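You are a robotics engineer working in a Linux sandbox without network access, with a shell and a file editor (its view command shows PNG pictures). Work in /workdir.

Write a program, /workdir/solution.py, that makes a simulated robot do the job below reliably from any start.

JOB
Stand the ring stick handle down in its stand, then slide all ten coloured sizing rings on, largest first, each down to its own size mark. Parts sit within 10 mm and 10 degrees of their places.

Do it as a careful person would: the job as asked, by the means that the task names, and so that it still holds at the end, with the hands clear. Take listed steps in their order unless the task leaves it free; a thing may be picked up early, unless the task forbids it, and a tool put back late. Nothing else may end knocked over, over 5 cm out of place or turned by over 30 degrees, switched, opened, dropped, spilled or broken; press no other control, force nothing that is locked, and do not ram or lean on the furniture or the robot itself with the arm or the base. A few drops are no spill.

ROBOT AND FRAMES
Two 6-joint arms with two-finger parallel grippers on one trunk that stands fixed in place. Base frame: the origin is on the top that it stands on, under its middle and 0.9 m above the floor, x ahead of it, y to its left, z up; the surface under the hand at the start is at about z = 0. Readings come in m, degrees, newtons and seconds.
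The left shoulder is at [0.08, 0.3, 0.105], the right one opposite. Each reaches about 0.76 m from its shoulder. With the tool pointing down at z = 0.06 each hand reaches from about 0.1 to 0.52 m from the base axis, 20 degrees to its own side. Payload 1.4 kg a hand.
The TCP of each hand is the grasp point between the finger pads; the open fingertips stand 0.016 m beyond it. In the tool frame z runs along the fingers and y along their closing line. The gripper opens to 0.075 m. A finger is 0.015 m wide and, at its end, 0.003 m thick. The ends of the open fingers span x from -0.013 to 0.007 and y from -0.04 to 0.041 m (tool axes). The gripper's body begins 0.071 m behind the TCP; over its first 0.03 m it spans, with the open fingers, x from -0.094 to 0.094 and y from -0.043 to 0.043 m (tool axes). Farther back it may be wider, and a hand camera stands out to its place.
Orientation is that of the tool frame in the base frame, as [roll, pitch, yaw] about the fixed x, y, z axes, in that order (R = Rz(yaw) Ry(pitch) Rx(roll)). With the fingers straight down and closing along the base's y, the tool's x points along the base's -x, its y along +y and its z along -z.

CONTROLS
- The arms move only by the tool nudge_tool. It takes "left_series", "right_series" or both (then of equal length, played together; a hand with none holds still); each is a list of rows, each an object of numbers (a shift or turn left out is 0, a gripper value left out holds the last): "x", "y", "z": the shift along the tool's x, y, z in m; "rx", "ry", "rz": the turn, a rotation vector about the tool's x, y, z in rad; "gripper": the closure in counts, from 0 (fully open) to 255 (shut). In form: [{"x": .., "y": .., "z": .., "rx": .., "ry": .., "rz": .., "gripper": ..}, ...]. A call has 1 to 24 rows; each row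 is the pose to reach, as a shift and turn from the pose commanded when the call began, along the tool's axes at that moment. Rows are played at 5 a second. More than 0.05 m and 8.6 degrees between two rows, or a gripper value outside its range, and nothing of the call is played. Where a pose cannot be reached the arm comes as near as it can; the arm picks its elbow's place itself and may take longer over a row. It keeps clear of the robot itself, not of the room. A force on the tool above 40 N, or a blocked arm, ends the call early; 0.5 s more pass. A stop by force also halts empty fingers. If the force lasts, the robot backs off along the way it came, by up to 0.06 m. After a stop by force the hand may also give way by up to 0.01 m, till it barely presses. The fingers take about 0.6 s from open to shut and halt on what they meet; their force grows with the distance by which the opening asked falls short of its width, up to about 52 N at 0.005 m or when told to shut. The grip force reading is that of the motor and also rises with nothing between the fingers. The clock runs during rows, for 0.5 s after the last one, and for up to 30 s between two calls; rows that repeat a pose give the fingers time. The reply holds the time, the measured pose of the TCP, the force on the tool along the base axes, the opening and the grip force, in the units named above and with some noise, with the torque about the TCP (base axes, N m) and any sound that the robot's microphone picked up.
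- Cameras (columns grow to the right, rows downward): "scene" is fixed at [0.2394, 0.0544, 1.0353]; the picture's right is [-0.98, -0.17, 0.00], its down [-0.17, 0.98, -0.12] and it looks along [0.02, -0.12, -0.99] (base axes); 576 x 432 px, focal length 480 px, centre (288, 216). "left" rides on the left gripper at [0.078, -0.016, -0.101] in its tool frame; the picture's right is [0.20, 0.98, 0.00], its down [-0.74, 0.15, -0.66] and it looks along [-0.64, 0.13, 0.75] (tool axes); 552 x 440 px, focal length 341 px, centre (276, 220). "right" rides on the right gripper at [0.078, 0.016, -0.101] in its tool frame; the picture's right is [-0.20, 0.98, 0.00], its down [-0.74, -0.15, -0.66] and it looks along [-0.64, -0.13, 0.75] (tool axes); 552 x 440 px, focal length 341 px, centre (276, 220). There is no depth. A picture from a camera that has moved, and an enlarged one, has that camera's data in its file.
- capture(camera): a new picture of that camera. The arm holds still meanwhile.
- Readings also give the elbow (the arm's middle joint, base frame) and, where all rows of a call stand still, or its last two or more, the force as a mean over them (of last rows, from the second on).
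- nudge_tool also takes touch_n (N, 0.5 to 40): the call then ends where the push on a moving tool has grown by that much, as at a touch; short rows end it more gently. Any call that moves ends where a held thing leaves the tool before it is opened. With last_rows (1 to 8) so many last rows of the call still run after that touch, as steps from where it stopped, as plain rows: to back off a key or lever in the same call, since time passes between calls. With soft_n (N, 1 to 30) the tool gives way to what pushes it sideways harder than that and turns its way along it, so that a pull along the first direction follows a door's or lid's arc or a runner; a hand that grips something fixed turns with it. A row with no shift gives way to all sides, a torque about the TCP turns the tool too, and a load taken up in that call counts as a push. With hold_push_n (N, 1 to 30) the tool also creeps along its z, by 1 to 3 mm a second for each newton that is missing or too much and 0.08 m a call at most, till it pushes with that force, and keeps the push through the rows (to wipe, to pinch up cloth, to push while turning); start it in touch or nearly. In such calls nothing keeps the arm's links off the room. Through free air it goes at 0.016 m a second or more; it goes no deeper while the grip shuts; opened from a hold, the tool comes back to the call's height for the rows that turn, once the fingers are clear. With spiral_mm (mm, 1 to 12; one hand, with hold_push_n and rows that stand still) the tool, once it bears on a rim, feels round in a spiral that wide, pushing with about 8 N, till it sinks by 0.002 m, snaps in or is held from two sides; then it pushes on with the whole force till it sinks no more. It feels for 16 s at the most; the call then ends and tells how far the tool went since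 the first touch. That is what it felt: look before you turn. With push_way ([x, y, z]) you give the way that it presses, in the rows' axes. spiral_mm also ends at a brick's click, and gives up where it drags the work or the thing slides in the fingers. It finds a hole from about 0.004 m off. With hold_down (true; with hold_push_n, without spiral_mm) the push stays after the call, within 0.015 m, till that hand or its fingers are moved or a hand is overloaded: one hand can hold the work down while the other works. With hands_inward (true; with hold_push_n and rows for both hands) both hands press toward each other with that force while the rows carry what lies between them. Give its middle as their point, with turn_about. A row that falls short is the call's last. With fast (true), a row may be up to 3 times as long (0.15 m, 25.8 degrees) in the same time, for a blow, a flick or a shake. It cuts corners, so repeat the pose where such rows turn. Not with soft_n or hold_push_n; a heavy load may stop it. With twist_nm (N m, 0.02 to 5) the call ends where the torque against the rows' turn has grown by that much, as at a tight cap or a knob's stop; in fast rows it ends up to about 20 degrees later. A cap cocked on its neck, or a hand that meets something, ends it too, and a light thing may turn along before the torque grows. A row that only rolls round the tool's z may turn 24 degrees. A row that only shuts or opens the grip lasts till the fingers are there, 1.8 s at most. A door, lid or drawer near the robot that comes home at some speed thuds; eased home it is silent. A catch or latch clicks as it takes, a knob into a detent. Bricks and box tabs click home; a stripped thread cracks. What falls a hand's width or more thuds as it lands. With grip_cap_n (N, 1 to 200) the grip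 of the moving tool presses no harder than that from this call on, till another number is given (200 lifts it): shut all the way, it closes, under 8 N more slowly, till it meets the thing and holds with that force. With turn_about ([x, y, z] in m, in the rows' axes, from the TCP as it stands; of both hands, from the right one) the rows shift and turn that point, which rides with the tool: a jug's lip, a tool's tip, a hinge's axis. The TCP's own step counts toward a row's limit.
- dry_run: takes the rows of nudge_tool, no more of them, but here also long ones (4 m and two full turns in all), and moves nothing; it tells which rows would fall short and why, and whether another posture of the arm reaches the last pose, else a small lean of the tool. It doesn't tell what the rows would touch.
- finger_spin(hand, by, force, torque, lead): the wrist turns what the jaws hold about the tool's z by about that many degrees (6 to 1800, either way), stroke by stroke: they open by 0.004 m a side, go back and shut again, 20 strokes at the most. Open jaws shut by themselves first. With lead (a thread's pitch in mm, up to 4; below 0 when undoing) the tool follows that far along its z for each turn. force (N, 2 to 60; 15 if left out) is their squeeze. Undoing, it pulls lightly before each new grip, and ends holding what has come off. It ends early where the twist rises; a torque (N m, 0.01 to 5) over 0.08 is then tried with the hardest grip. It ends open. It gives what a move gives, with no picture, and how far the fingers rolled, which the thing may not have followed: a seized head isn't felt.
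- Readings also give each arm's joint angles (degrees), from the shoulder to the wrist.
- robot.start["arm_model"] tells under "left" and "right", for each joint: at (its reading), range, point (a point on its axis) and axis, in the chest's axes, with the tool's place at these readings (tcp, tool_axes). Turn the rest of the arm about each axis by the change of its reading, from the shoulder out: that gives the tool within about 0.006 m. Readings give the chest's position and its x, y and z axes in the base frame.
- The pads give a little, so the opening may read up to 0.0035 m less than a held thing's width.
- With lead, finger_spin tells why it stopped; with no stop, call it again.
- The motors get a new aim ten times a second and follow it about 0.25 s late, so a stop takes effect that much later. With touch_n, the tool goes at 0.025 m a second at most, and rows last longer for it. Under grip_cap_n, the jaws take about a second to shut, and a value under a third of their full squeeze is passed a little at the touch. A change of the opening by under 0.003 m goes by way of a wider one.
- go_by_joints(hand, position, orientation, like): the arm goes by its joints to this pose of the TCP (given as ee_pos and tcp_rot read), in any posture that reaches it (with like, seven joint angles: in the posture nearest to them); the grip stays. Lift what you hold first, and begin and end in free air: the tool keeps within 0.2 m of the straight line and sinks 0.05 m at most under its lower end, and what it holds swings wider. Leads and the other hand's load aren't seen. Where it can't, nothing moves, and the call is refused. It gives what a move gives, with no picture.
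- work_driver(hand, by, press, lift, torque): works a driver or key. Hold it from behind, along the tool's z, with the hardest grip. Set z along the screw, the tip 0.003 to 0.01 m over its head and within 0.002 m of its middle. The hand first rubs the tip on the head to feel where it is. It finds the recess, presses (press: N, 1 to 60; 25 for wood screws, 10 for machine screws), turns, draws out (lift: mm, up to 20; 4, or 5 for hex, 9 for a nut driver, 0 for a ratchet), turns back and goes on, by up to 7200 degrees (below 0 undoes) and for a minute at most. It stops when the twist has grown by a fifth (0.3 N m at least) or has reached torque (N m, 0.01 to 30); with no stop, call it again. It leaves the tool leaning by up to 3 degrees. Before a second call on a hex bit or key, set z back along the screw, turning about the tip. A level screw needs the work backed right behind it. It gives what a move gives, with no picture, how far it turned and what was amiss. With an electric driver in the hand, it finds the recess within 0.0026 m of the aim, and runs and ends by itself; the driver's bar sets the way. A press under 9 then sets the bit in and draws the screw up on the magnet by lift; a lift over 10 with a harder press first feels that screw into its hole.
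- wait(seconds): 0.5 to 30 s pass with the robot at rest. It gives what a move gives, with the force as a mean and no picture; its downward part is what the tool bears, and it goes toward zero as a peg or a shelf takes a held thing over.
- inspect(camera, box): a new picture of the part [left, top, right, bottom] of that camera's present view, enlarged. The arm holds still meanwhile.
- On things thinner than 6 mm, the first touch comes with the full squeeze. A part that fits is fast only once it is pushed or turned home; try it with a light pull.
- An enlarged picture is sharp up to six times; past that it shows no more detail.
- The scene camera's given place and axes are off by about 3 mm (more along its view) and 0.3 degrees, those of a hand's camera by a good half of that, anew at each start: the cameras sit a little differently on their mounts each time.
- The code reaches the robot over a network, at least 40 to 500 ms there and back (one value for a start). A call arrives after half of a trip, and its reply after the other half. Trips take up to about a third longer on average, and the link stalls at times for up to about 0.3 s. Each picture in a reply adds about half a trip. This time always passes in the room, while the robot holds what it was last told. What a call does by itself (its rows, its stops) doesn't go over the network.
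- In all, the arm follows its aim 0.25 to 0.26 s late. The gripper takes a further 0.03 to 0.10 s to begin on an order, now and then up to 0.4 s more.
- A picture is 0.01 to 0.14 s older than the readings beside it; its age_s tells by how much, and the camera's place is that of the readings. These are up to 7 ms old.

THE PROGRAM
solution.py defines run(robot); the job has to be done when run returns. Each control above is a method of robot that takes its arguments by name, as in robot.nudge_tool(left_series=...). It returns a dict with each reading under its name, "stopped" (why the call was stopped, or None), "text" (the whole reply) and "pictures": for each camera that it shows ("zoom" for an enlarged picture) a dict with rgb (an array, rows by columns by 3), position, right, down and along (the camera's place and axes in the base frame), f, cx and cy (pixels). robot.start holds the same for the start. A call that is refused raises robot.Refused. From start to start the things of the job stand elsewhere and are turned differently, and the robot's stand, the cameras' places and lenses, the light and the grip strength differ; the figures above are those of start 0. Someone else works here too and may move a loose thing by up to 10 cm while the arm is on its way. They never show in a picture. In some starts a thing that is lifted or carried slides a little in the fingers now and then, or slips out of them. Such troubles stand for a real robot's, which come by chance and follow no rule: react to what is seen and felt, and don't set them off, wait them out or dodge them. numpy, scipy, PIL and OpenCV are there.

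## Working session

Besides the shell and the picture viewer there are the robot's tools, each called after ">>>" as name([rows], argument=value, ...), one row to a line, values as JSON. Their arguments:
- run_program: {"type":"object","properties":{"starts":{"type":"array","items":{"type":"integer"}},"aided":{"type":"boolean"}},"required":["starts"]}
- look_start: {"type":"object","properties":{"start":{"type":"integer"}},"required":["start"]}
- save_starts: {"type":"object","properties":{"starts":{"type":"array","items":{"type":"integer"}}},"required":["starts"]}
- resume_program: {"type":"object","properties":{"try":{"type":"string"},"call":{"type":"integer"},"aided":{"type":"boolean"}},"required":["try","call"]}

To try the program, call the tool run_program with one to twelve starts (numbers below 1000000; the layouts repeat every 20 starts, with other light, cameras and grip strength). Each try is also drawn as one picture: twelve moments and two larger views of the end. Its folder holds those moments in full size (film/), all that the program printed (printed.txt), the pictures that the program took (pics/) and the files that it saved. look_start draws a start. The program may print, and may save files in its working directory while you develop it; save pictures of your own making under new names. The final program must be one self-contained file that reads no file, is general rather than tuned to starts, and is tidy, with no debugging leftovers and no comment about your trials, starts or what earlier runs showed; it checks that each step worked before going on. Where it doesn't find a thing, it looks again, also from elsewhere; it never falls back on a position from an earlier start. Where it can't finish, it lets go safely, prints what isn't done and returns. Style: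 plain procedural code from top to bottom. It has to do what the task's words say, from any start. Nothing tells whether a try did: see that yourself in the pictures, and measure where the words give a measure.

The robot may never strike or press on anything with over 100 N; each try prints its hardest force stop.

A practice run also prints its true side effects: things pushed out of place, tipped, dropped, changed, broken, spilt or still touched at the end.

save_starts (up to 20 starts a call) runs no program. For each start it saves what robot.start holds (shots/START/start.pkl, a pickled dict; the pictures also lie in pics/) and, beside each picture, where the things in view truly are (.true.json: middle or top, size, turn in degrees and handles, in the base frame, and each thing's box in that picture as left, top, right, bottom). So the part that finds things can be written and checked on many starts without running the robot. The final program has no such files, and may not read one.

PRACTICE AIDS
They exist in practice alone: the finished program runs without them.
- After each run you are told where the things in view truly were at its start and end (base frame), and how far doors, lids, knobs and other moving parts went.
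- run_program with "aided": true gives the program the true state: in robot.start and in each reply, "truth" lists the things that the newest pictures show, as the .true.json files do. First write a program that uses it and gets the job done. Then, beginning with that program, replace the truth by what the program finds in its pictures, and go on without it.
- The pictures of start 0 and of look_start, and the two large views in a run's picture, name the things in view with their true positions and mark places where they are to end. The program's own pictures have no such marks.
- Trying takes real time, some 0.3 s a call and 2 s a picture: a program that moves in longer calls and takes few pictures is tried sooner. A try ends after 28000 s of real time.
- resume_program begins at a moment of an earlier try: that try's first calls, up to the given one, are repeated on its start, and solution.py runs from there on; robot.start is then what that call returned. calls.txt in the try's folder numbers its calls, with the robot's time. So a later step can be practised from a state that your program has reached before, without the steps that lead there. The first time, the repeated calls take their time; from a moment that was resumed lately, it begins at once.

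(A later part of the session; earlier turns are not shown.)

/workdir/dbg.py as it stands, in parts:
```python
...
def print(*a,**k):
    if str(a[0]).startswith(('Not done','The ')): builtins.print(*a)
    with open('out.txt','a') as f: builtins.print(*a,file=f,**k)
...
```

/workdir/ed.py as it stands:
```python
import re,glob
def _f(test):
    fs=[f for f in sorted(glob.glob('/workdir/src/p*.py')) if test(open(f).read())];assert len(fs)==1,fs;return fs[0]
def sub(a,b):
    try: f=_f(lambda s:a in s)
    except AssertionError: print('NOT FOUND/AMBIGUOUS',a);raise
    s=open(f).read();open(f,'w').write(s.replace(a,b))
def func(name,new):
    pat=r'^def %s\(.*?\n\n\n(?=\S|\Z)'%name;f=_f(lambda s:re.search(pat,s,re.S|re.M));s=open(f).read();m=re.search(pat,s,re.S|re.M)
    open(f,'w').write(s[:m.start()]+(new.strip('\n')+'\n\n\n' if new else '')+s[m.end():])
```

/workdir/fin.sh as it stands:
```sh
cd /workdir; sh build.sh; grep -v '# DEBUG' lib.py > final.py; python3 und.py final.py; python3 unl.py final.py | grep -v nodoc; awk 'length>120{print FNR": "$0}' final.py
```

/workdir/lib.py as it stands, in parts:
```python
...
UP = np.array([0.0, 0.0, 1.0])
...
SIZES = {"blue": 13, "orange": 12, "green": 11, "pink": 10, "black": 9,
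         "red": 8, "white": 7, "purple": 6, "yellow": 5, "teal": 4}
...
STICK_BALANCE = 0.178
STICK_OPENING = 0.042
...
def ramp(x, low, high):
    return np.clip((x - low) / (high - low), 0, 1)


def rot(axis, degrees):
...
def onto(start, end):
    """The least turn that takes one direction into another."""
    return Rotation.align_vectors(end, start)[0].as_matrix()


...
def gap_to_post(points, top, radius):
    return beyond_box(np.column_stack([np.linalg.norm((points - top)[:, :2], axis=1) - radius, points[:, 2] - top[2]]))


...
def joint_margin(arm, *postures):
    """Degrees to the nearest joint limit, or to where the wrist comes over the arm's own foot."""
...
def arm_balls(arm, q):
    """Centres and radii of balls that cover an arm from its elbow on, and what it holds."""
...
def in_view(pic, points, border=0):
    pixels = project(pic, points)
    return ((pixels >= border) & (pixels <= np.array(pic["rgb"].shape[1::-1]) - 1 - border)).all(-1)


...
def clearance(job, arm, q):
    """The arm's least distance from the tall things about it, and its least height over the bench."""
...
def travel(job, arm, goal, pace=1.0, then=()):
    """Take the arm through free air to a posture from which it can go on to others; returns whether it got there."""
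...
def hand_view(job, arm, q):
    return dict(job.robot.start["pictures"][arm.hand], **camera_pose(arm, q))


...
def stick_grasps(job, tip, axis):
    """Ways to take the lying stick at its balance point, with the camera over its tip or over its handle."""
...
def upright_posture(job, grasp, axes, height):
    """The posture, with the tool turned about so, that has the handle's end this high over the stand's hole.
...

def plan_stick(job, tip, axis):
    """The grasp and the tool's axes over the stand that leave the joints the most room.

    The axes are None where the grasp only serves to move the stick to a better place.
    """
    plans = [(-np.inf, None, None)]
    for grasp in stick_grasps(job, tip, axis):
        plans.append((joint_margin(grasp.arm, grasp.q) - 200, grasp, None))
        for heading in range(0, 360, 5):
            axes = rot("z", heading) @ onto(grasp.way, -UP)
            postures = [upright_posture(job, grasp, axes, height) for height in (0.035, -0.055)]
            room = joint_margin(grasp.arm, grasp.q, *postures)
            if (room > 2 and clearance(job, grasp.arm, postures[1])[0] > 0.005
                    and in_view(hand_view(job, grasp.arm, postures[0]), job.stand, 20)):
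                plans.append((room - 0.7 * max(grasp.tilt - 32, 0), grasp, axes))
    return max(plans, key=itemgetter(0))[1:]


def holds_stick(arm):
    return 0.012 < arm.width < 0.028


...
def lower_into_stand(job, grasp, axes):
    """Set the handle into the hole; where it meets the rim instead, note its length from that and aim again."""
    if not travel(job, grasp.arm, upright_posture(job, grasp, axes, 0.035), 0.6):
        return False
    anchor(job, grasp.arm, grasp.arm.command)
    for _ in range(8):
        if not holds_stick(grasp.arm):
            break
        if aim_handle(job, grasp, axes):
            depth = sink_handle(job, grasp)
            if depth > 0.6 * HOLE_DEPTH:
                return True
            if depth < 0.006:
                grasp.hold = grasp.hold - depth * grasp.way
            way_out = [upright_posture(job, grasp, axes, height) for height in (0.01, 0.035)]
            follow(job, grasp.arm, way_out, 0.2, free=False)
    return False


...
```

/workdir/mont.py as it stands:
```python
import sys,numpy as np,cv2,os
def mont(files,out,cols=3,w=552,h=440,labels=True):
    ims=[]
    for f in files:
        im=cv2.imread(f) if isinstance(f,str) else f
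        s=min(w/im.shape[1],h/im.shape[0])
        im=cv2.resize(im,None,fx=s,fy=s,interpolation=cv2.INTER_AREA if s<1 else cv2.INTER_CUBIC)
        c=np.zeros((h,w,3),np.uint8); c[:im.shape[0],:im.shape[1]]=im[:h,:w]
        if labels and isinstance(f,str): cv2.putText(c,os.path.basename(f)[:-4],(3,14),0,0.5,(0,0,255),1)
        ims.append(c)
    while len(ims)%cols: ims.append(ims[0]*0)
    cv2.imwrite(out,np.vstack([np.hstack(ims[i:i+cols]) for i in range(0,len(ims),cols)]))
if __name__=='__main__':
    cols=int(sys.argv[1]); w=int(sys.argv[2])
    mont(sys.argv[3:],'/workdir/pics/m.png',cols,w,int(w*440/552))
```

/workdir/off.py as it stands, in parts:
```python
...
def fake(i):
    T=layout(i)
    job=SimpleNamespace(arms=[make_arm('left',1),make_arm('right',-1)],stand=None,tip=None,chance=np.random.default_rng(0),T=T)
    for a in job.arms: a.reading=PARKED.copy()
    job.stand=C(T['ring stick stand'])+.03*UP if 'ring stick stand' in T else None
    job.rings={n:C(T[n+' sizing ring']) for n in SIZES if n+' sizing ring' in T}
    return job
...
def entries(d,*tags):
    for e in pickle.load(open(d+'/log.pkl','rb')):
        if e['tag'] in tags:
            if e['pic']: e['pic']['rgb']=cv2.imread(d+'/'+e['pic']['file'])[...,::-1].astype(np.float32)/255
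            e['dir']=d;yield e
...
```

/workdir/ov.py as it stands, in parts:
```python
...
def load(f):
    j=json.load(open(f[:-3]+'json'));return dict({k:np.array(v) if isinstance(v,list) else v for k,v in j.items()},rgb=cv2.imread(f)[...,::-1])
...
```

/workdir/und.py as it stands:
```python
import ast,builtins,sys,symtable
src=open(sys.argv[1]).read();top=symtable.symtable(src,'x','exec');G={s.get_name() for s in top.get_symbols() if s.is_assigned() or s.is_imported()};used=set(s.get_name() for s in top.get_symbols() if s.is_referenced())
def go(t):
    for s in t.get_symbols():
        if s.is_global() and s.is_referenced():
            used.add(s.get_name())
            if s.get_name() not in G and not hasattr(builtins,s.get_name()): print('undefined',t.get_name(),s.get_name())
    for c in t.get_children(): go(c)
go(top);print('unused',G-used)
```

```bash
cd /workdir; cat src/p4_look.py src/p4b_bench.py src/p6_rings.py src/p7_job.py
```

```text
# ---------------------------------------------------------------- looking

def zoom_box(pic, point, size):
    """The part of a camera's view that shows a thing of this size round a point."""
    whole = np.array(pic["rgb"].shape[1::-1], float)
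    part = whole * np.clip(size * scale_at(pic, point) / whole[1], 1 / 6, 1)
    corner = np.clip(project(pic, point) - part / 2, 0, whole - part)
    return [int(round(edge)) for edge in (*corner, *(corner + part))]


def hand_view(job, arm, q):
    return dict(job.robot.start["pictures"][arm.hand], **camera_pose(arm, q))


def look(job, arm, point=None, size=None):
    """A picture of a hand's camera with its calibrated place, enlarged round a point if one is given."""
    if point is None:
        pic = job.robot.capture(camera=arm.hand)["pictures"][arm.hand]
    else:
        box = zoom_box(hand_view(job, arm, angles(arm)), point, size)
        pic = job.robot.inspect(camera=arm.hand, box=box)["pictures"]["zoom"]
    return dict(balanced(pic), **camera_pose(arm, angles(arm)))


def from_above(job, point, size):
    """An enlarged picture of the scene camera round a point."""
    pose = scene_pose(job, job.scene_error)
    box = zoom_box(dict(job.robot.start["pictures"]["scene"], **pose), point, size)
    return evened(dict(job.robot.inspect(camera="scene", box=box)["pictures"]["zoom"], **pose), job.tint)


def side_views(job, arm, point, other_eye):
    """Postures that show a point from near by, a little above and across another camera's view, the best first."""
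    options = []
    for q in job.chance.uniform([-40, -50, 30, -30, 50, -20], [110, 40, 150, 82, 130, 20], (6000, 6)):
        pic = hand_view(job, arm, q)
        way = point - pic["position"]
        if in_view(pic, point, 55) and project(pic, point)[1] < 0.6 * pic["cy"] and joint_margin(arm, q) > 8:
            options.append((max(np.linalg.norm(way), 0.25) + 0.7 * abs(unit(way)[2] + 0.2)
                            + 0.5 * (unit(way[:2]) @ unit((point - other_eye)[:2])) ** 2, q))
    return [q for _, q in sorted(options, key=itemgetter(0))]


def watch(job, worker, postures, point):
    """Bring the idle hand's camera to where it sees a point from the side, clear of the working arm's postures."""
    arm, before = other_arm(job, worker), worker.reading
    centres, radii = arm_balls(worker, postures[0])
    beside = np.linalg.norm(centres - point, axis=1) > 0.06
    for need in (0.06, 0.05, 0.04):
        for q in side_views(job, arm, point, camera_pose(worker, postures[0])["position"]):
            room = []
            for worker.reading in postures:
                room.append(min(clearance(job, arm, q)))
            worker.reading = before
            in_sight = (gap_to_segment(centres, camera_pose(arm, q)["position"], point) - radii)[beside].min() > 0.005
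            if min(room) > need and in_sight and travel(job, arm, q):
                return True
    return False


def scene_pose(job, error):
    """The scene camera's place after a shift and a turn of the one that it is said to have."""
    given = job.robot.start["pictures"]["scene"]
    pose = {name: turn(np.radians(error[3:])) @ given[name] for name in ("right", "down", "along")}
    return dict(pose, position=given["position"] + error[:3])


def overview(job):
    """The whole bench from above, put together from enlarged pictures with their exposures evened out."""
    whole = job.robot.capture(camera="scene")["pictures"]["scene"]
    height, width = whole["rgb"].shape[:2]
    rows = []
    for top in range(0, height, height // 4):
        rows.append([])
        for left in range(0, width, width // 4):
            box = [left, top, left + width // 4, top + height // 4]
            tile = job.robot.inspect(camera="scene", box=box)["pictures"]["zoom"]["rgb"].astype(np.float32)
            small = cv2.resize(tile, None, fx=0.25, fy=0.25, interpolation=cv2.INTER_AREA)
            rows[-1].append(tile * np.median((whole["rgb"][top:box[3], left:box[2]] + 1.0) / (small + 1)))
    return evened(dict(scene_pose(job, job.scene_error), rgb=np.vstack([np.hstack(row) for row in rows]),
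                       f=4 * whole["f"], cx=4 * whole["cx"], cy=4 * whole["cy"]), job.tint)


# ---------------------------------------------------------------- calibration

# How far each unknown may be off. An arm: six joint zeros, the give of five gears, the place and the tilt
# of its foot and the aim of its camera. The scene camera: its place and its aim.
ARM_DOUBT = np.array([0.7, 1, 1.5, 3, 2, 3, 0.04, 0.08, 0.15, 0.5, 0.7, 0.03, 0.03, 0.03, 0.5, 1, 0.2, 0.2, 0.2])
SCENE_DOUBT = np.array([0.003, 0.003, 0.006, 0.3, 0.3, 0.3])


def adjusted(arm, error):
    """A copy of the arm with these errors allowed for; its camera swings about the pads that it sees."""
    zeros, flex, shift, tilt, aim = np.split(error, [6, 11, 14, 16])
    arm, aim = copy(arm), turn(np.radians(aim))
    arm.offsets, arm.flex = arm.offsets + zeros, arm.flex + [0, *flex]
    arm.root, arm.base = arm.root + shift, turn(np.radians([*tilt, 0])) @ arm.base
    arm.lens, arm.mount = aim @ arm.lens, PAD_CORNER + aim @ (arm.mount - PAD_CORNER)
    return arm


def drift_at_home(arm):
    """How far the tool lies from where it is read in the middle of its range, where the readings are best."""
    true = forward(arm, HOME + arm.offsets + arm.flex * weight_torque(arm, HOME))[0]
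    return true - forward(make_arm(arm.hand, arm.side), HOME)[0]


def pad_corner_ray(pics, corner):
    """The sight line to the end of a finger pad, from pictures of it before different backgrounds."""
    red = cv2.GaussianBlur(np.max([pic["rgb"][..., 0] for pic in pics], 0), (0, 0), 1)
    labels = cv2.connectedComponents(np.uint8(red < np.percentile(red, [3, 60]).mean()))[1]
    on_finger = labels[-1][labels[-1] > 0]
    pixels = np.argwhere(labels == np.bincount(on_finger, minlength=1).argmax())[:, ::-1]
    inward = unit(project(pics[0], PAD_CORNER) - project(pics[0], corner))
    onward = np.sign(corner[1]) * np.array([-inward[1], inward[0]])
    return ray(pics[0], pixels[np.argsort(pixels @ (inward + 0.8 * onward))[-5:]].mean(0))


def find_mount(job, arm):
    """Find where the camera sits on the hand: where its sight lines to both open pads meet."""
    corners = [PAD_CORNER + [0, side * OPENING / 2, 0] for side in (-1, 1)]
    on_tool = dict(zip(("right", "down", "along"), arm.lens.T), position=arm.mount)
    boxes = [zoom_box(dict(job.robot.start["pictures"][arm.hand], **on_tool), corner, 0.03) for corner in corners]
    pics = [], []
    for bearing in (-40, -20, 0, 20):
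        travel(job, arm, np.array([bearing, -15, 95, 82, 90, 0.0]))
        for box, taken in zip(boxes, pics):
            pic = job.robot.inspect(camera=arm.hand, box=box)["pictures"]["zoom"]
            taken.append(dict(balanced(pic), **on_tool))
    mount = meeting(corners, map(pad_corner_ray, pics, corners))
    if np.linalg.norm(mount - arm.mount) < 0.012:
        arm.mount = mount


def landmarks(job, above):
    """The rings and the boards' labels as the scene camera shows them, for the hands' cameras to find."""
    marks = [SimpleNamespace(name=name, point=point, patch=None) for name, point in job.rings.items()]
    for point in (label for board in job.boards for label in board.labels):
        patch = top_view(above, box_around(point - 0.00025, 0.02), BOARD_TOP, 0.0005)[0][:80, :80]
        patch = cv2.resize(patch, (40, 40), interpolation=cv2.INTER_AREA)
        marks.append(SimpleNamespace(name=None, point=point, patch=patch))
    return marks


def well_seen(pic, points):
    distance = np.linalg.norm(points - pic["position"], axis=-1)
    return in_view(pic, points, 10) & (distance < 0.65) & (pic["position"][2] > 0.42 * distance)


def telling_postures(job, arm, marks, count):
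    """Postures from which the landmarks tell the most about the arm's errors."""
    points = np.reshape([mark.point for mark in marks], (-1, 3))
    nudged = [adjusted(arm, error) for error in np.diag(ARM_DOUBT / 100)]
    options = []
    for q in job.chance.uniform([-35, -30, 30, 10, 50, -80], [80, 50, 120, 82, 130, 80], (4000, 6)):
        pic = hand_view(job, arm, q)
        seen = points[well_seen(pic, points) & (project(pic, points)[:, 1] < 0.95 * pic["cy"])]
        if len(options) < 150 and len(seen) >= 4 and min(clearance(job, arm, q)) > 0.08:
            pixels = [project(hand_view(job, a, q + a.offsets + a.flex * weight_torque(arm, q)), seen).ravel()
                      for a in [arm, *nudged]]
            slopes = 100 * (np.array(pixels[1:]) - pixels[0])
            options.append((q, slopes @ slopes.T))
    known, chosen = np.eye(len(ARM_DOUBT)), []
    while options and len(chosen) < count:
        q, told = options.pop(np.argmax([np.linalg.slogdet(known + told)[1] for _, told in options]))
        known, chosen = known + told, chosen + [q]
    return sorted(chosen, key=lambda q: q[5])


def sightings(pic, marks, reach):
    """Indices of the landmarks found within so many pixels of their expected places, and their pixels."""
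    found = []
    for index, mark in enumerate(marks):
        if not well_seen(pic, mark.point):
            continue
        if mark.name is None:
            span = 1.2 * reach / pic["f"] * np.linalg.norm(mark.point - pic["position"])
            pixel, score = match_label(pic, mark.patch, mark.point, round(span, 3))
            sure = score > 0.75
        else:
            pixel, score = match_ring(pic, mark.name, mark.point, reach)
            sure = score > 0.3 and (mark.name in HUES or reach < 10)
        if sure:
            found.append((index, *pixel))
    found = np.reshape(found, (-1, 3))
    return found[:, 0].astype(int), found[:, 1:]


def fit_errors(job, above, marks, views):
    """The errors of both arms and of the scene camera that make all pictures agree."""
    doubt = np.concatenate([ARM_DOUBT, ARM_DOUBT, SCENE_DOUBT])
    points = np.array([mark.point for mark in marks])
    scene_pixels = project(above, points)

    def unpack(unknowns):
        left, right, scene = np.split(unknowns * doubt, [len(ARM_DOUBT), 2 * len(ARM_DOUBT)])
        pic = dict(above, **scene_pose(job, job.scene_error + scene))
        rays = ray(pic, scene_pixels)
        places = pic["position"] + rays * (points[:, 2:] - pic["position"][2]) / rays[:, 2:]
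        arms = [adjusted(view.arm, left if view.arm.hand == "left" else right) for view in views]
        pics = [dict(view.pic, **camera_pose(arm, angles(arm))) for view, arm in zip(views, arms)]
        return (left, right, scene), places, pics

    def misfit(unknowns, found, scatter):
        errors, places, pics = unpack(unknowns)
        drifts = [drift_at_home(adjusted(arm, error)) / 0.004 for arm, error in zip(job.arms, errors)]
        off = np.concatenate([(project(pic, places[which]) - pixels).ravel()
                              for pic, (which, pixels) in zip(pics, found)])
        return np.concatenate([off / scatter / (1 + (off / scatter) ** 2) ** 0.25, unknowns, *drifts])

    unknowns = np.zeros(len(doubt))
    for reach, scatter in ((50, 4), (20, 1), (8, 0.5)):
        _, places, pics = unpack(unknowns)
        for mark, place in zip(marks, places):
            mark.point = place
        found = [sightings(pic, marks, reach) for pic in pics]
        unknowns = least_squares(misfit, unknowns, args=(found, scatter), max_nfev=12).x
    errors, places, pics = unpack(unknowns)
    if len(sys.argv)>1 and 'runs' in sys.argv[1]: [print(v.arm.hand[0],v.arm.reading.round(),' '.join('%s(%.1f,%.1f)'%((marks[i].name or 'L')[:2],*(p-project(pic,places[i]))) for i,p in zip(w,px))) for v,pic,(w,px) in zip(views,pics,found)]  # DEBUG
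    agreeing = [(np.linalg.norm(project(pic, places[which]) - pixels, axis=1) < 1.5).sum()
                for pic, (which, pixels) in zip(pics, found)]
    return errors, np.array(agreeing)


def calibrate(job, above):
    """Find the errors of both arms from what their cameras see of the bench; returns whether it all agrees."""
    marks, views = landmarks(job, above), []
    for _ in range(3):
        for arm in job.arms:
            find_mount(job, arm)
            for q in telling_postures(job, arm, marks, 14):
                if travel(job, arm, q):
                    views.append(SimpleNamespace(arm=copy(arm), pic=look(job, arm)))
            park(job)
        if not views:
            break
        errors, agreeing = fit_errors(job, above, [copy(mark) for mark in marks], views)
        print('cal',agreeing,*errors,sep='\n')  # DEBUG
        if all(agreeing @ [view.arm.hand == arm.hand for view in views] >= 20 for arm in job.arms):
            for arm, error in zip(job.arms, errors):
                vars(arm).update(vars(adjusted(arm, error)))
            job.scene_error = job.scene_error + errors[2]
            return True
    return False


# ---------------------------------------------------------------- what lies where

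def survey(job, above, close_ups=()):
    """Note where everything lies, going by the picture that shows it best; returns each thing's score."""
    job.boards, job.rings, scores = find_boards(above), {}, dict.fromkeys([*job.loose, "stand", "stick"], FOUND)
    for pic in (above, *close_ups):
        for name, (top, score) in find_rings(pic, BENCH, job.loose).items():
            if score > scores[name]:
                job.rings[name], scores[name] = resting_place(pic, job.boards, top), score
        if job.tip is None:
            stand, score = find_stand(pic, BENCH)
            if score > scores["stand"]:
                job.stand, scores["stand"] = stand, score
            *stick, score = find_lying_stick(pic, BENCH)
            if score > scores["stick"]:
                job.stick, scores["stick"] = stick, score
    known = [(ring, ring + UP, 0.02) for ring in job.rings.values()]
    if job.stand is not None:
        known.append((job.stand, job.stand - UP, 0.07))
    if job.tip is not None:
        known.append((job.stand * [1, 1, 0], at_height(above, job.tip, 0), 0.03))
    elif scores["stick"] > FOUND:
        known.append((job.stick[0], job.stick[0] + STICK_LENGTH * job.stick[1], 0.028))
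    job.clutter = cKDTree(find_clutter(above, job.boards, known))
    print('survey',job.robot.n,len(job.boards),{k:round(float(v),2) for k,v in scores.items()})  # DEBUG
    return scores


def look_round(job):
    """Steep views of the bench from both hands, for what the scene camera doesn't show."""
    pics = []
    for arm in job.arms:
        for bends, way in (([-38, 112, 85], 1), ([8, 68, 85], -1)):
            for bearing in range(-90, 91, 30)[::way]:
                q = arm.offsets + [bearing, *bends, 90, 0]
                if min(clearance(job, arm, q)) > 0.03 and travel(job, arm, q):
                    pic = job.robot.capture(camera=arm.hand)["pictures"][arm.hand]
                    pics.append(evened(dict(pic, rgb=pic["rgb"][:int(pic["cy"])], **camera_pose(arm, angles(arm)))))
                    keep(job,'round',pics[-1])  # DEBUG
< truncated lines 286-413 >
...vel(job, grip.arm, q, 0.8, [swung(grip.arm, q, grip.hold, place[2] - 0.014, SHOULDER)])


def ring_plans(job, name, place):
    """Ways to take a ring: their cost, the grip and the posture over the ring.

    A hand that takes the ring with its fingers leaning forward can hold it level over the stick's tip.
    Any other grip only serves to move the ring to a better place.
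    """
    plans = []
    for arm in job.arms:
        for tilt in (PICK_TILT, 40, 25, 10):
            axes = leaning(0, tilt)
            grip = SimpleNamespace(arm=arm, name=name, tilt=tilt, hold=hold_point(axes, RING_HALF), axis=axes[2],
                                   opening=2 * outer_radius(name) + 0.015)
            askew, grip.lean = threading_tilt(job, grip)
            stretch = ramp(np.linalg.norm((job.tip - arm.root)[:2]), 0.38, 0.45)
            extra = 2.5 * askew + 10 * stretch if askew < 15 else 100
            plans += [(cost + extra, grip, q) for cost, q in bench_postures(job, grip, place)]
    return plans


def holding(grip):
    return abs(grip.arm.width + 0.001 - 2 * outer_radius(grip.name)) < 0.003


def reach_for_ring(job, name, tried):
    """Bring an open hand over a ring, if possible in a way not tried yet; returns the grip that it is to take, or None.

    The fingers have to close along a leaning ring's level diameter, or they would flip it.
    """
    lean = lean_of(job, name)
    plans = [(cost + 40 * sum(abs(q - other).max() < 15 for other in tried)
              + 1500 * (forward(grip.arm, q)[1][:, 1] @ lean) ** 2, grip, q)
             for cost, grip, q in ring_plans(job, name, job.rings[name])]
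    for cost, grip, q in sorted(plans, key=itemgetter(0)):
        print('==',name,job.robot.n,grip.arm.hand,grip.tilt,round(cost),q.round(),threading_tilt(job,grip)[1],lean)  # DEBUG
        if abs(grip.arm.width - grip.opening) > 0.002:
            set_fingers(job, grip.arm, grip.opening)
        if go_over(job, grip, q, job.rings[name]):
            tried.append(q)
            return grip
        if not park(job):
            break
    return None


def sight_loose_ring(pic, name, place, rim_axis):
    """Middle and axis of a ring near a place, which lies flat, leans or stands on its rim; None where it is gone."""
    wall, tries = name, [[UP], [unit(UP + slope * way) for slope in (0.25, 0.5) for way in circle(UP, 12)] + [UP]]
    if rim_axis is not None:
        wall, tries = None, [[rot("z", degrees) @ rim_axis for degrees in range(-20, 21, 10)]]
    for axes in tries:
        centre, axis, score = fit_outline(pic, partial(ring_lines, name=name), place, axes, 0.01, wall=wall)
        if score > 0.66:
            break
    print('   hover',0,round(score,2),((centre-place)*1e3).round(1),angle_between(axis,UP).round(),'paint',paint_share(pic,name,centre,axis).round(2))  # DEBUG
    if score < 0.52 or paint_share(pic, name, centre, axis) < 0.12:
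        return None
    return halfway_in_depth(pic, centre, place), axis


def take_ring(job, grip):
    """From over a ring, check that it is still there, take it and lift it."""
    arm, name, place = grip.arm, grip.name, job.rings[grip.name]
    pic = look(job, arm, place, 0.06)
    keep(job,'hover',pic,name=name,ring=place,hand=arm.hand,rim=job.on_rim.get(name))  # DEBUG
    seen = sight_loose_ring(pic, name, place, job.on_rim.get(name))
    if seen is None:
        return False
    centre, axis = seen
    line_up(job, arm, grip.hold, centre, SHOULDER, 0.0016)
    touch_down(job, arm, grip.hold, centre[2])
    tcp, tool = forward(arm, angles(arm))
    print('   touch',((centre-tcp-tool@grip.hold)@rot('z',np.degrees(np.arctan2(tool[1,2],tool[0,2])))*1e3).round(1))  # DEBUG
    grip.lay_flat = angle_between(axis, UP) < 12
    grip.axis = (UP if grip.lay_flat else axis) @ tool
    grip.hold = grip.hold + ((centre - tcp - tool @ grip.hold) * [1, 1, 0]) @ tool * [1, 0, 1]
    set_fingers(job, arm, 0, CARRY_GRIP)
    print('   width',round(arm.width-2*outer_radius(name),4))  # DEBUG
    if not holding(grip):
        set_fingers(job, arm, grip.opening)
    arm.load = np.array([[*grip.hold, outer_radius(name)]])
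    swing(job, arm, grip.hold, place[2] + 0.03, SHOULDER, 0.4)
    return holding(grip)


def sight_held_ring(pic, grip):
    """Middle, axis and score of the ring between the pads, which mostly sits as it was taken."""
    tcp, axes = forward(grip.arm, angles(grip.arm))
    expected, fits = tcp + axes @ (grip.hold * [1, 0, 1]), []
    for turned in (0, -12, 12, -24, 24):
        leans = [axes @ rot("y", turned + pitch) @ grip.axis for pitch in (-4, 0, 4)]
        centre, axis, score = fit_outline(pic, partial(ring_lines, name=grip.name), expected, leans, (0.003, 0.007),
                                          0.04, grip.name)
        merit = score + 0.5 * paint_share(pic, grip.name, centre, axis) + 0.08 * (turned == 0)
        fits.append((merit, halfway_in_depth(pic, centre, expected), axis, score))
        if fits[0][3] > 0.62:
            break
    _,centre,axis,score=max(fits, key=itemgetter(0));print('   held',round(score,2),(((centre-tcp)@axes-grip.hold)*1e3).round(1),angle_between(axis,axes@grip.axis).round(1),'paint',paint_share(pic,grip.name,centre,axis).round(2))  # DEBUG
    return max(fits, key=itemgetter(0))[1:]


def sight_tip(job, grip):
    """Measure the held ring against the tip with both hands' cameras; returns whether all is seen and agrees."""
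    arm, name, expected = grip.arm, grip.name, tip_over(job.stand)
    tcp, axes = forward(arm, angles(arm))
    between = (expected + tcp + axes @ grip.hold) / 2 - 0.004 * UP
    own, side = (look(job, each, between, 0.06) for each in (arm, other_arm(job, arm)))
    ring, axis, ring_score = sight_held_ring(own, grip)
    tip, _, tip_score = fit_outline(own, tip_lines, expected, [UP], 0.011, 0.01, "steel")
    tip_aside, _, tip_aside_score = fit_outline(side, tip_lines, expected, [UP], 0.011, 0.01, "steel")
    tip, tip_aside = crossing(own, tip, side, tip_aside), crossing(side, tip_aside, own, tip)
    ring_aside, _, ring_aside_score = fit_outline(side, partial(gripped_ring_lines, name=name), ring + tip_aside - tip,
                                                  [axis], 0.011, 0.01, name if name in HUES else None)
    ring, ring_aside = crossing(own, ring, side, ring_aside), crossing(side, ring_aside, own, ring)
    discord = (tip_aside - ring_aside) - (tip - ring)
    keep(job,'own',own,name=grip.name,hand=arm.hand,grip=copy(grip),ring=(ring,axis),fit=tip);keep(job,'side',side,name=grip.name,ring=(ring_aside,axis),fit=tip_aside);print('   sight',job.robot.n,np.round([ring_score,tip_score,ring_aside_score,tip_aside_score],2),((ring-tip-discord/2)*1e3).round(1),'true',rel(grip.name),'tip',((tip-expected)*1e3).round(1),'discord',round(discord[2]*1e3,1))  # DEBUG
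    if min(ring_score, tip_score, ring_aside_score, tip_aside_score) < 0.46 or np.linalg.norm(discord) > 0.007:
        return False
    grip.hold, grip.axis, job.tip = (ring - tcp) @ axes, axis @ axes, tip + discord / 2
    return True


def aim_ring(job, grip):
    """Line the held ring up with the tip; returns whether a last look finds it so."""
    leeway = inner_radius(grip.name) - TIP_RADIUS
    for share in (0.33, 0.33, 0.4, 0.5, 0.65):
        if not (holding(grip) and sight_tip(job, grip)):
            break
        if line_up(job, grip.arm, grip.hold - RING_HALF * grip.axis, job.tip, ELBOW, share * leeway):
            return True
    return False


def thread_ring(job, grip):
    """Bring the held ring over the stick's tip and a little way down it."""
    arm = grip.arm
    askew, tilt = threading_tilt(job, grip)
    approaches = [threading_posture(job, grip, tilt, -0.024, back) for back in (0.04, 0.02, 0)]
    if askew > 18 or not any(holding(grip) and travel(job, arm, q, 0.7) for q in approaches):
        return False
    anchor(job, arm, arm.command)
    aimed = False
    for _ in range(8):
        askew, grip.lean = threading_tilt(job, grip)
        if askew > 22 or not holding(grip):
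            break
        postures = [sliding_posture(job, grip, depth) for depth in np.linspace(-HOVER, mark_depth(grip.name), 4)]
        if not aimed and not watch(job, arm, postures, job.tip):
            break
        follow(job, arm, [sliding_posture(job, grip, -0.022), postures[0]], 0.3)
        aimed = aim_ring(job, grip)
        if aimed:
            swing(job, arm, grip.hold, job.tip[2] - 0.01, ELBOW, 0.08, free=False)
            print('   on',((tool_point(arm,angles(arm),grip.hold)-job.tip)*1e3).round(1))  # DEBUG
            if height_of(arm, grip.hold) < job.tip[2] - 0.003:
                return holding(grip)
        swing(job, arm, grip.hold, job.tip[2] + 0.022, ELBOW, 0.2, free=False)
    back_away(job, arm, 0.05)
    return False


def sliding_posture(job, grip, depth, back=0.0):
    """The posture this far down the stick: lower down, the hand lies flatter so that the stick passes its body."""
    mark = mark_depth(grip.name)
    flattest = max(grip.lean, np.interp(mark, (0.06, 0.095), (PICK_TILT, SLIDE_TILT)))
    return threading_posture(job, grip, np.interp(depth, (0.015, min(mark, 0.08)), (grip.lean, flattest)), depth, back)


def slide_ring(job, grip, depth, force):
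    """Lead the ring down the stick to a depth with a light grip, then let go and draw back."""
    arm = grip.arm
    set_fingers(job, arm, 0, force)
    depths = np.linspace(job.tip[2] - height_of(arm, grip.hold), depth, 16)[1:]
    follow(job, arm, [sliding_posture(job, grip, each) for each in depths], 0.25, free=False)
    print('   low',((tool_point(arm,angles(arm),grip.hold)-job.tip+mark_depth(grip.name)*UP)*1e3).round(1),round(mark_depth(grip.name)*1e3,1),arm.width)  # DEBUG
    let_go(job, arm, 0.05)
    back_away(job, arm, 0.05)


def height_over_mark(job, arm, name):
    """How far over its mark the middle of a ring sits on the stick, or None where this hand doesn't see it there."""
    mark = job.tip - mark_depth(name) * UP
    if np.linalg.norm(forward(arm, angles(arm))[0] - mark) > 0.12:
        return None
    pic = look(job, arm, mark + 0.02 * UP, 0.09)
    shape, found = partial(worn_ring_lines, name=name), []
    for lift in np.arange(-0.002, 0.06, 0.008):
        centre, axis, score = fit_outline(pic, shape, mark + lift * UP, [UP], 0.006, wall=name)
        paint = paint_share(pic, name, centre, axis)
        # Bare steel passes for white, so that ring has to be told by its outline.
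        if (score > 0.54 and paint > 0.2) or (paint > 0.5 and name != "white"):
            on_stick = on_plane(pic, project(pic, centre), mark, (mark - pic["position"]) * [1, 1, 0])
            found.append((score + 0.7 * paint, on_stick[2] - mark[2]))
    keep(job,'seat',pic,name=name);print('   seat',np.round(max(found,default=(0,0))[0],2),np.round([max(found,default=(0,0))[1]*1e3],1),rel(name),len(found))  # DEBUG
    return max(found)[1] if found else None


def seat_ring(job, grip):
    """Look for the ring on the stick and push it down again while it hangs high.

    Returns how far over its mark it ends, or None where it isn't on the stick.
    """
    arm, mark = grip.arm, mark_depth(grip.name)
    height = np.inf
    for pushes in range(4):
        before, height = height, height_over_mark(job, arm, grip.name)
        for rise in (0.015, 0.04, 0.065):
            if height is None and travel(job, arm, sliding_posture(job, grip, mark - rise, 0.05)):
                height = height_over_mark(job, arm, grip.name)
        if height is None or height < RING_HALF + 0.004 or before - 0.001 < height < SEATED or pushes == 3:
            break
        follow(job, arm, [sliding_posture(job, grip, mark - height, back) for back in (0.04, 0.02, 0)], 0.3)
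        slide_ring(job, grip, mark + 0.004, SLIDE_GRIP * (pushes + 2))
    return height


def set_ring_down(job, grip):
    """Lay the held ring flat on the bench, where a hand can take it well."""
    arm, name = grip.arm, grip.name
    grip.tilt = max(range(0, PICK_TILT + 1, 5), key=lambda tilt: abs(leaning(0, tilt)[2] @ grip.axis))
    for limit, spot in product((15, 60, np.inf), free_spots(job, job.rings.pop(name), RING_HALF)):
        if not holding(grip):
            let_go(job, arm, grip.opening)
            return
        cost, q = min(bench_postures(job, grip, spot), key=itemgetter(0), default=(np.inf, None))
        suits = cost < limit and any(plan[0] < limit for plan in ring_plans(job, name, spot))
        if suits and go_over(job, grip, q, spot):
            job.rings[name] = spot
            print('   set down',spot,cost)  # DEBUG
            touch_down(job, arm, grip.hold, RING_HALF)
            let_go(job, arm, grip.opening)
            follow(job, arm, [q], 0.4)
            return
    lower_and_let_go(job, arm)


def place_ring(job, name):
    """Get one ring onto the stick and down to its mark."""
    tried = []
    for _ in range(10):
        grip = reach_for_ring(job, name, tried) if park(job) and locate_tip(job) and locate_ring(job, name) else None
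        if grip is None:
            break
        if not take_ring(job, grip):
            let_go(job, grip.arm, grip.opening)
            continue
        if grip.lay_flat and thread_ring(job, grip):
            # The ring's own weight takes it the last bit and settles it level, where the fingers would cock it.
            slide_ring(job, grip, mark_depth(name) - RING_HALF - 0.005, SLIDE_GRIP)
        elif holding(grip):
            set_ring_down(job, grip)
            continue
        else:
            let_go(job, grip.arm, 0.05)
        height = seat_ring(job, grip)
        if height is not None:
            job.rings.pop(name, None)
            return height < SEATED
    return False


# ---------------------------------------------------------------- the job

def get_ready(job):
    """Clear the view, look over the bench and calibrate the arms on what lies there."""
    take_readings(job, job.robot.start)
    for arm in job.arms:
        anchor(job, arm, arm.reading)
    park(job)
    above = overview(job)
    job.tint = find_tint(above)
    above["rgb"] *= job.tint
    print('tint',job.tint)  # DEBUG
    survey(job, above)
    return calibrate(job, above)


def run(robot):
    job = SimpleNamespace(robot=robot, arms=[make_arm("left", 1), make_arm("right", -1)], stand=None, tip=None,
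                          loose=list(SIZES), on_rim={}, scene_error=np.zeros(6), tint=1.0,
                          chance=np.random.default_rng(0))
    standing = get_ready(job) and stand_stick(job)
    save(job)  # DEBUG
    while standing and job.loose and place_ring(job, job.loose[0]):
        job.loose.pop(0)
        save(job)  # DEBUG
    if not park(job):
        print("Not done: the hands are not clear of the work.")
    if not standing or not locate_tip(job):
        print("Not done: the stick is not seen standing in its stand.")
    if job.loose:
        print("Not done: these rings are not at their marks:", ", ".join(job.loose))
```

```bash
cd /workdir; cat > t18.py <<'E'
from off import *
job=SimpleNamespace(**pickle.load(open('runs/046_start118/job483.pk','rb')))
job.robot=SimpleNamespace(start=job.robot)
print(job.stand,job.stick)
for a in job.arms: a.width=STICK_OPENING
grasp,axes=plan_stick(job,*job.stick)
arm=grasp.arm
print(arm.hand,grasp.tilt,grasp.q)
arm.width=.021
arm.load = np.array([[*(grasp.hold + (from_tip - STICK_BALANCE) * grasp.way), 0.014] for from_tip in np.linspace(0.01, 0.278, 13)])
for h in (.035,.026,.012,0,-.02,-.055):
    q=upright_posture(job,grasp,axes,h)
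    c,r=arm_balls(arm,q)
    g=gap_to_post(c,UP,.045)-r
    print(h,q,joint_margin(arm,q),clearance(job,arm,q),g.min(),g.argmin(),len(g))
arm.load=np.zeros((0,4));arm.width=STICK_OPENING
for g in stick_grasps(job,*job.stick):
  for heading in range(0,360,5):
    ax=rot('z',heading)@onto(g.way,-UP)
    P=[upright_posture(job,g,ax,h) for h in (.035,-.055)]
    room=joint_margin(g.arm,*P)
    if room>0: print(g.arm.hand,g.tilt,g.way.round(1),heading,round(room,1),[round(clearance(job,g.arm,p)[0]*1e3) for p in P],in_view(hand_view(job,g.arm,P[0]),job.stand,20),P[0].round())
E
python3 t18.py
```

```text
[ 0.282 -0.091  0.06 ] [array([0.36 , 0.155, 0.006]), array([ 0.496, -0.868,  0.029])]
left 32 [ 36.244  31.172  91.756  27.792  77.475 -20.672]
0.035 [  83.844   30.101   72.038   73.516  146.637 -101.48 ] 19.099618201395415 (np.float64(-0.003918739224887863), np.float64(0.09294044628251995)) 0.01424906193681369 32 38
0.026 [  83.852   30.072   74.127   71.469  146.638 -101.465] 19.48441687799864 (np.float64(-0.0023083241868863402), np.float64(0.08394044628251995)) 0.014381727074774739 32 38
0.012 [  83.865   30.184   77.138   68.365  146.639 -101.442] 19.5077899706922 (np.float64(0.0003479693358535707), np.float64(0.0699404462825198)) 0.01431149305701332 31 38
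0 [  83.876   30.421   79.51    65.772  146.64  -101.422] 19.527830404439598 (np.float64(-0.0020595537174801937), np.float64(0.057940446282519806)) 0.013901178796397073 31 38
-0.02 [  84.675   27.355   90.309   54.342  148.61  -100.274] 20.67494511231787 (np.float64(-0.02200083036363118), np.float64(0.03799916963636882)) 0.008583544289749917 32 38
-0.055 [  84.815   29.251   96.014   46.289  148.887 -100.073] 20.876757854736653 (np.float64(-0.034999999999999976), np.float64(0.003000000000000015)) 0.008421361215560016 32 38
left 15 [-1.   0.   0.2] 50 3.2 [93, 38] True [39. 38. 73. 78. 15. 87.]
left 15 [-1.   0.   0.2] 55 3.6 [93, 38] True [ 39.  29.  87.  55.  16. 106.]
left 15 [-1.   0.   0.2] 180 4.5 [3, 4] True [  85.   28.   88.   52.  163. -108.]
left 15 [-1.   0.   0.2] 185 3.9 [-5, 4] True [ 85.  36.  75.  74. 164. -90.]
left 25 [-0.9  0.   0.4] 50 9.6 [112, 42] True [39. 38. 66. 83. 25. 89.]
left 25 [-0.9  0.   0.4] 55 13.4 [113, 42] True [ 40.  30.  77.  68.  26. 101.]
left 25 [-0.9  0.   0.4] 60 2.9 [113, 42] True [ 40.  24.  87.  55.  27. 112.]
left 25 [-0.9  0.   0.4] 175 7.3 [7, 6] True [  84.   23.   88.   53.  152. -114.]
left 25 [-0.9  0.   0.4] 180 14.3 [-4, 5] True [  85.   29.   79.   66.  154. -102.]
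left 25 [-0.9  0.   0.4] 185 11.9 [-11, 4] True [ 85.  36.  68.  81. 154. -91.]
left 32 [-0.9  0.   0.5] 50 5.5 [126, 46] True [40. 38. 60. 87. 32. 91.]
left 32 [-0.9  0.   0.5] 55 15.0 [127, 46] True [ 40.  31.  71.  75.  33. 100.]
left 32 [-0.9  0.   0.5] 60 5.6 [127, 46] True [ 41.  25.  80.  64.  34. 109.]
left 32 [-0.9  0.   0.5] 170 1.3 [12, 12] True [  83.   19.   89.   53.  143. -120.]
left 32 [-0.9  0.   0.5] 175 10.2 [5, 9] True [  84.   24.   81.   63.  145. -111.]
left 32 [-0.9  0.   0.5] 180 19.1 [-4, 8] True [  84.   30.   72.   74.  147. -101.]
left 32 [-0.9  0.   0.5] 185 7.4 [-10, 7] True [ 84.  37.  62.  85. 147. -92.]
left 38 [-0.8  0.   0.6] 50 1.5 [137, 49] True [41. 39. 54. 91. 38. 92.]
left 38 [-0.8  0.   0.6] 55 12.0 [137, 49] True [ 41.  32.  65.  81.  39. 100.]
left 38 [-0.8  0.   0.6] 60 6.7 [137, 49] True [ 42.  26.  74.  71.  40. 108.]
left 38 [-0.8  0.   0.6] 170 3.3 [10, 17] True [  82.   20.   82.   61.  138. -118.]
left 38 [-0.8  0.   0.6] 175 11.3 [3, 14] True [  83.   26.   75.   70.  140. -110.]
left 38 [-0.8  0.   0.6] 180 13.5 [-1, 13] True [  83.   31.   66.   79.  141. -101.]
left 38 [-0.8  0.   0.6] 185 3.3 [-6, 12] True [ 83.  38.  56.  89. 141. -93.]
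```

```bash
cd /workdir; sed -n 38,109p src/p4b_bench.py; sed -n 1,62p src/p6_rings.py
```

```text
                    pics.append(evened(dict(pic, rgb=pic["rgb"][:int(pic["cy"])], **camera_pose(arm, angles(arm)))))
                    keep(job,'round',pics[-1])  # DEBUG
        park(job)
    return pics


def search(job, *names):
    """Look for these things from above and, where that leaves a doubt, from the hands; returns the least score."""
    park(job)
    above = overview(job)
    keep(job,'above',above)  # DEBUG
    scores = survey(job, above)
    if min(scores[name] for name in names) < SURE:
        scores = survey(job, above, look_round(job))
    return min(scores[name] for name in names)


def locate_ring(job, name):
    """Check that a ring lies where it was last seen, or else search for it, lying flat or standing on its rim."""
    stood = job.on_rim.pop(name, None)
    if name in job.rings:
        pic = from_above(job, job.rings[name], 0.22)
        top, score = find_rings(pic, box_around(job.rings[name], 0.04), [name])[name]
        print('ring',name,round(score,2),(resting_place(pic,job.boards,top)-job.rings[name])*1e3)  # DEBUG
        if score > SURE and np.linalg.norm(top - job.rings[name]) < 0.012:
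            job.rings[name] = resting_place(pic, job.boards, top)
            return True
    score = search(job, name)
    if score <= (SURE if stood is None else FOUND):
        place, axis, rim_score = find_ring_on_rim(overview(job), name)
        print('edge',name,place,axis,rim_score)  # DEBUG
        if rim_score > score:
            job.rings[name], job.on_rim[name] = place + BOARD_TOP * UP * (beyond_boards(job.boards, place) < 0), axis
            return True
    return score > FOUND


def lean_of(job, name):
    """The level way toward which a ring's axis leans, on its rim or over a board's edge; zero where it lies flat."""
    gaps = beyond_boards(job.boards, job.rings[name] + 0.001 * circle(UP))
    return job.on_rim.get(name, circle(UP)[gaps.argmax()] * (-0.001 < gaps.mean() < outer_radius(name) + 0.002))


def locate_tip(job):
    """Check from above that the stick stands upright in its stand, and note where its tip is."""
    for anew in (False, True):
        stand = find_stand(overview(job), BENCH)[0] if anew else job.stand
        expected = tip_over(stand)
        pic = from_above(job, expected, 0.08)
        tip, score = find_tip(pic, expected, 0.03)
        keep(job,'tipscene',pic,fit=tip);print('tip',round(score,2),(tip-expected)*1e3)  # DEBUG
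        if score > SURE:
            job.tip, job.stand = tip, stand + tip - expected
            return True
    return False


def room_at(job, points):
    """How far points of the bench are from the nearest thing on it; zero where the scene camera doesn't see them."""
    room = [job.clutter.query(points)[0], beyond_boards(job.boards, points) + 0.01,
            np.linalg.norm(points - job.stand, axis=1) - 0.08]
    room += [np.linalg.norm(points - ring, axis=1) for ring in job.rings.values()]
    return np.min(room, 0) * in_view(job.robot.start["pictures"]["scene"], points, 25)


def free_spots(job, near, height):
    """Points at a height over bare places of the bench, the nearest first."""
    spots = np.mgrid[0.2:0.52:0.03, -0.6:0.61:0.03, height:1].reshape(3, -1).T
    spots = spots[room_at(job, spots) > 0.045]
    return spots[np.argsort(np.linalg.norm(spots - near, axis=1))]


# ---------------------------------------------------------------- the rings

PICK_TILT = 45
SLIDE_TILT = 65
HOVER = 0.015
SEATED = RING_HALF + 0.009
CARRY_GRIP = 15
SLIDE_GRIP = 3


def crowding(job, arm, q, name):
    """How deep the hand, with a margin, would reach into the low things on the bench other than this ring."""
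    centres, radii = arm_balls(arm, q)
    low = centres[:, 2] - 1.4 * radii
    centres, radii, low = centres[low < 0.04] * [1, 1, 0], radii[low < 0.04], low[low < 0.04]
    things = [(beyond_boards(job.boards, centres), BOARD_TOP), (job.clutter.query(centres)[0], 0.04),
              (np.linalg.norm((centres - job.stand)[:, :2], axis=1) - STAND_RADIUS, STAND_TOP - HOLE_DEPTH)]
    things += [(np.linalg.norm((centres - ring)[:, :2], axis=1) - outer_radius(other), ring[2] + RING_HALF)
               for other, ring in job.rings.items() if other != name]
    return max(np.minimum(1.4 * radii - gaps, top - low).max(initial=0) for gaps, top in things)


def threading_posture(job, grip, tilt, depth, back=0.0):
    """The posture that has the held ring this far down the stick, or the hand drawn back from there."""
    bearing = bearing_from(grip.arm, job.tip)
    axes = leaning(bearing, tilt)
    return inverse(grip.arm, job.tip - rot("z", bearing) @ [back, 0, depth] - axes @ grip.hold, axes)


def threading_tilt(job, grip):
    """How far off level the held ring is at best over the stick's tip, and the hand's tilt for that."""
    tilts = [tilt for tilt in range(39, SLIDE_TILT, 2)
             if joint_margin(grip.arm, threading_posture(job, grip, tilt, -0.024)) > 3]
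    return min([(angle_between(leaning(0, tilt) @ grip.axis, UP), tilt) for tilt in tilts], default=(90, SLIDE_TILT))


def bench_postures(job, grip, place):
    """The postures that have this grip's ring a little over a place on the bench, each with a cost."""
    arm, options = copy(grip.arm), []
    arm.width = grip.opening
    for aside in range(-100, 101, 10):
        axes = leaning(bearing_from(arm, place) + aside, grip.tilt)
        q = inverse(arm, place - axes @ grip.hold, axes)
        if joint_margin(arm, q) > 4:
            postures = q, swung(arm, q, grip.hold, place[2] + 0.03, SHOULDER)
            room, gap = joint_margin(arm, *postures), min(clearance(job, arm, each)[0] for each in postures)
            if room > 4 and gap > 0.004:
                # Near its own foot the hand comes down aslant, and a finger must not come in over the ring.
                descent = levers(arm, q, grip.hold)[:, SHOULDER]
                slant = abs(descent @ axes[:, 1] / descent[2])
                options.append((0.3 * abs(aside) + max(15 - room, 0) + 150 * ramp(gap, 0.028, 0) ** 2
                                + 80 * ramp(slant, 0.3, 0.6) + 8000 * crowding(job, arm, q, grip.name), postures[1]))
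    return options


def go_over(job, grip, q, place):
    """Go to a posture over a place, provided that the hand can come down on the place from there."""
    return travel(job, grip.arm, q, 0.8, [swung(grip.arm, q, grip.hold, place[2] - 0.014, SHOULDER)])


def ring_plans(job, name, place):
    """Ways to take a ring: their cost, the grip and the posture over the ring.
```

```bash
cd /workdir; cp lib.py lib_old.py; cat > e1.py <<'E'
from ed import *
func('plan_stick','''def plan_stick(job, tip, axis):
    """The grasp and the tool's axes over the stand that leave the arm the most room, if possible ones not tried yet.

    The axes are None where the grasp only serves to move the stick to a better place.
    """
    plans = [(-np.inf, None, None)]
    for grasp in stick_grasps(job, tip, axis):
        plans.append((joint_margin(grasp.arm, grasp.q) - 200, grasp, None))
        empty = copy(grasp.arm)
        empty.load = empty.load[:0]
        for heading in range(0, 360, 5):
            axes = rot("z", heading) @ onto(grasp.way, -UP)
            postures = [upright_posture(job, grasp, axes, height) for height in (0.035, -0.055)]
            room = joint_margin(empty, grasp.q, *postures)
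            gap = min(clearance(job, empty, q)[0] for q in postures) if room > 2 else 0
            if gap > 0.005 and in_view(hand_view(job, empty, postures[0]), job.stand, 20):
                repeats = sum(abs(postures[0] - other).max() < 30 for other in job.entries)
                cost = 0.7 * max(grasp.tilt - 32, 0) + 12 * ramp(gap, 0.025, 0) + 10 * repeats
                plans.append((room - cost, grasp, axes))
    return max(plans, key=itemgetter(0))[1:]
''')
sub('''    if not travel(job, grasp.arm, upright_posture(job, grasp, axes, 0.035), 0.6):
        return False
''','''    entry = upright_posture(job, grasp, axes, 0.035)
    if entry is not None:
        job.entries.append(entry)
    if not travel(job, grasp.arm, entry, 0.6):
        return False
''')
sub('''loose=list(SIZES), on_rim={}, scene_error=np.zeros(6), tint=1.0,''','''loose=list(SIZES), on_rim={}, entries=[], scene_error=np.zeros(6), tint=1.0,''')
E
python3 e1.py; sh fin.sh; cat > t19.py <<'E'
from off import *
import lib_old
for i in range(20):
    job=fake(i);job.entries=[]
    st=pickle.load(open(f'shots/{i}/start.pkl','rb'))
    job.robot=SimpleNamespace(start=st)
    t=job.T['ring stick']
    if i==0: print(t)
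E
python3 t19.py; grep -h "== stick" runs/04[2-6]_*/out.txt | head -0; ls -d runs/04* | tr '\n' ' '
```

```text
unused {'run'}
{'name': 'ring stick', 'centre': [0.487, -0.036, 0.01], 'size': [0.025, 0.025, 0.29], 'yaw': 90.0, 'tilt': 92, 'foot_top_z': [-0.009, 0.029]}
runs/040_start65 runs/041_start104 runs/041_start80 runs/041_start81 runs/041_start82 runs/041_start83 runs/041_start87 runs/041_start88 runs/041_start89 runs/041_start90 runs/041_start94 runs/041_start95 runs/041_start99 runs/042_start200 runs/042_start201 runs/042_start202 runs/042_start203 runs/042_start204 runs/042_start205 runs/042_start206 runs/042_start207 runs/042_start208 runs/042_start209 runs/042_start210 runs/042_start211 runs/043_start202 runs/044_start83 runs/045_start112 runs/045_start113 runs/045_start114 runs/045_start115 runs/045_start116 runs/045_start117 runs/046_start118 runs/046_start119 runs/046_start125 runs/046_start126 runs/046_start132 runs/046_start133 runs/046_start134 runs/046_start135 runs/046_start136 runs/046_start137 runs/046_start138 runs/046_start139 
```

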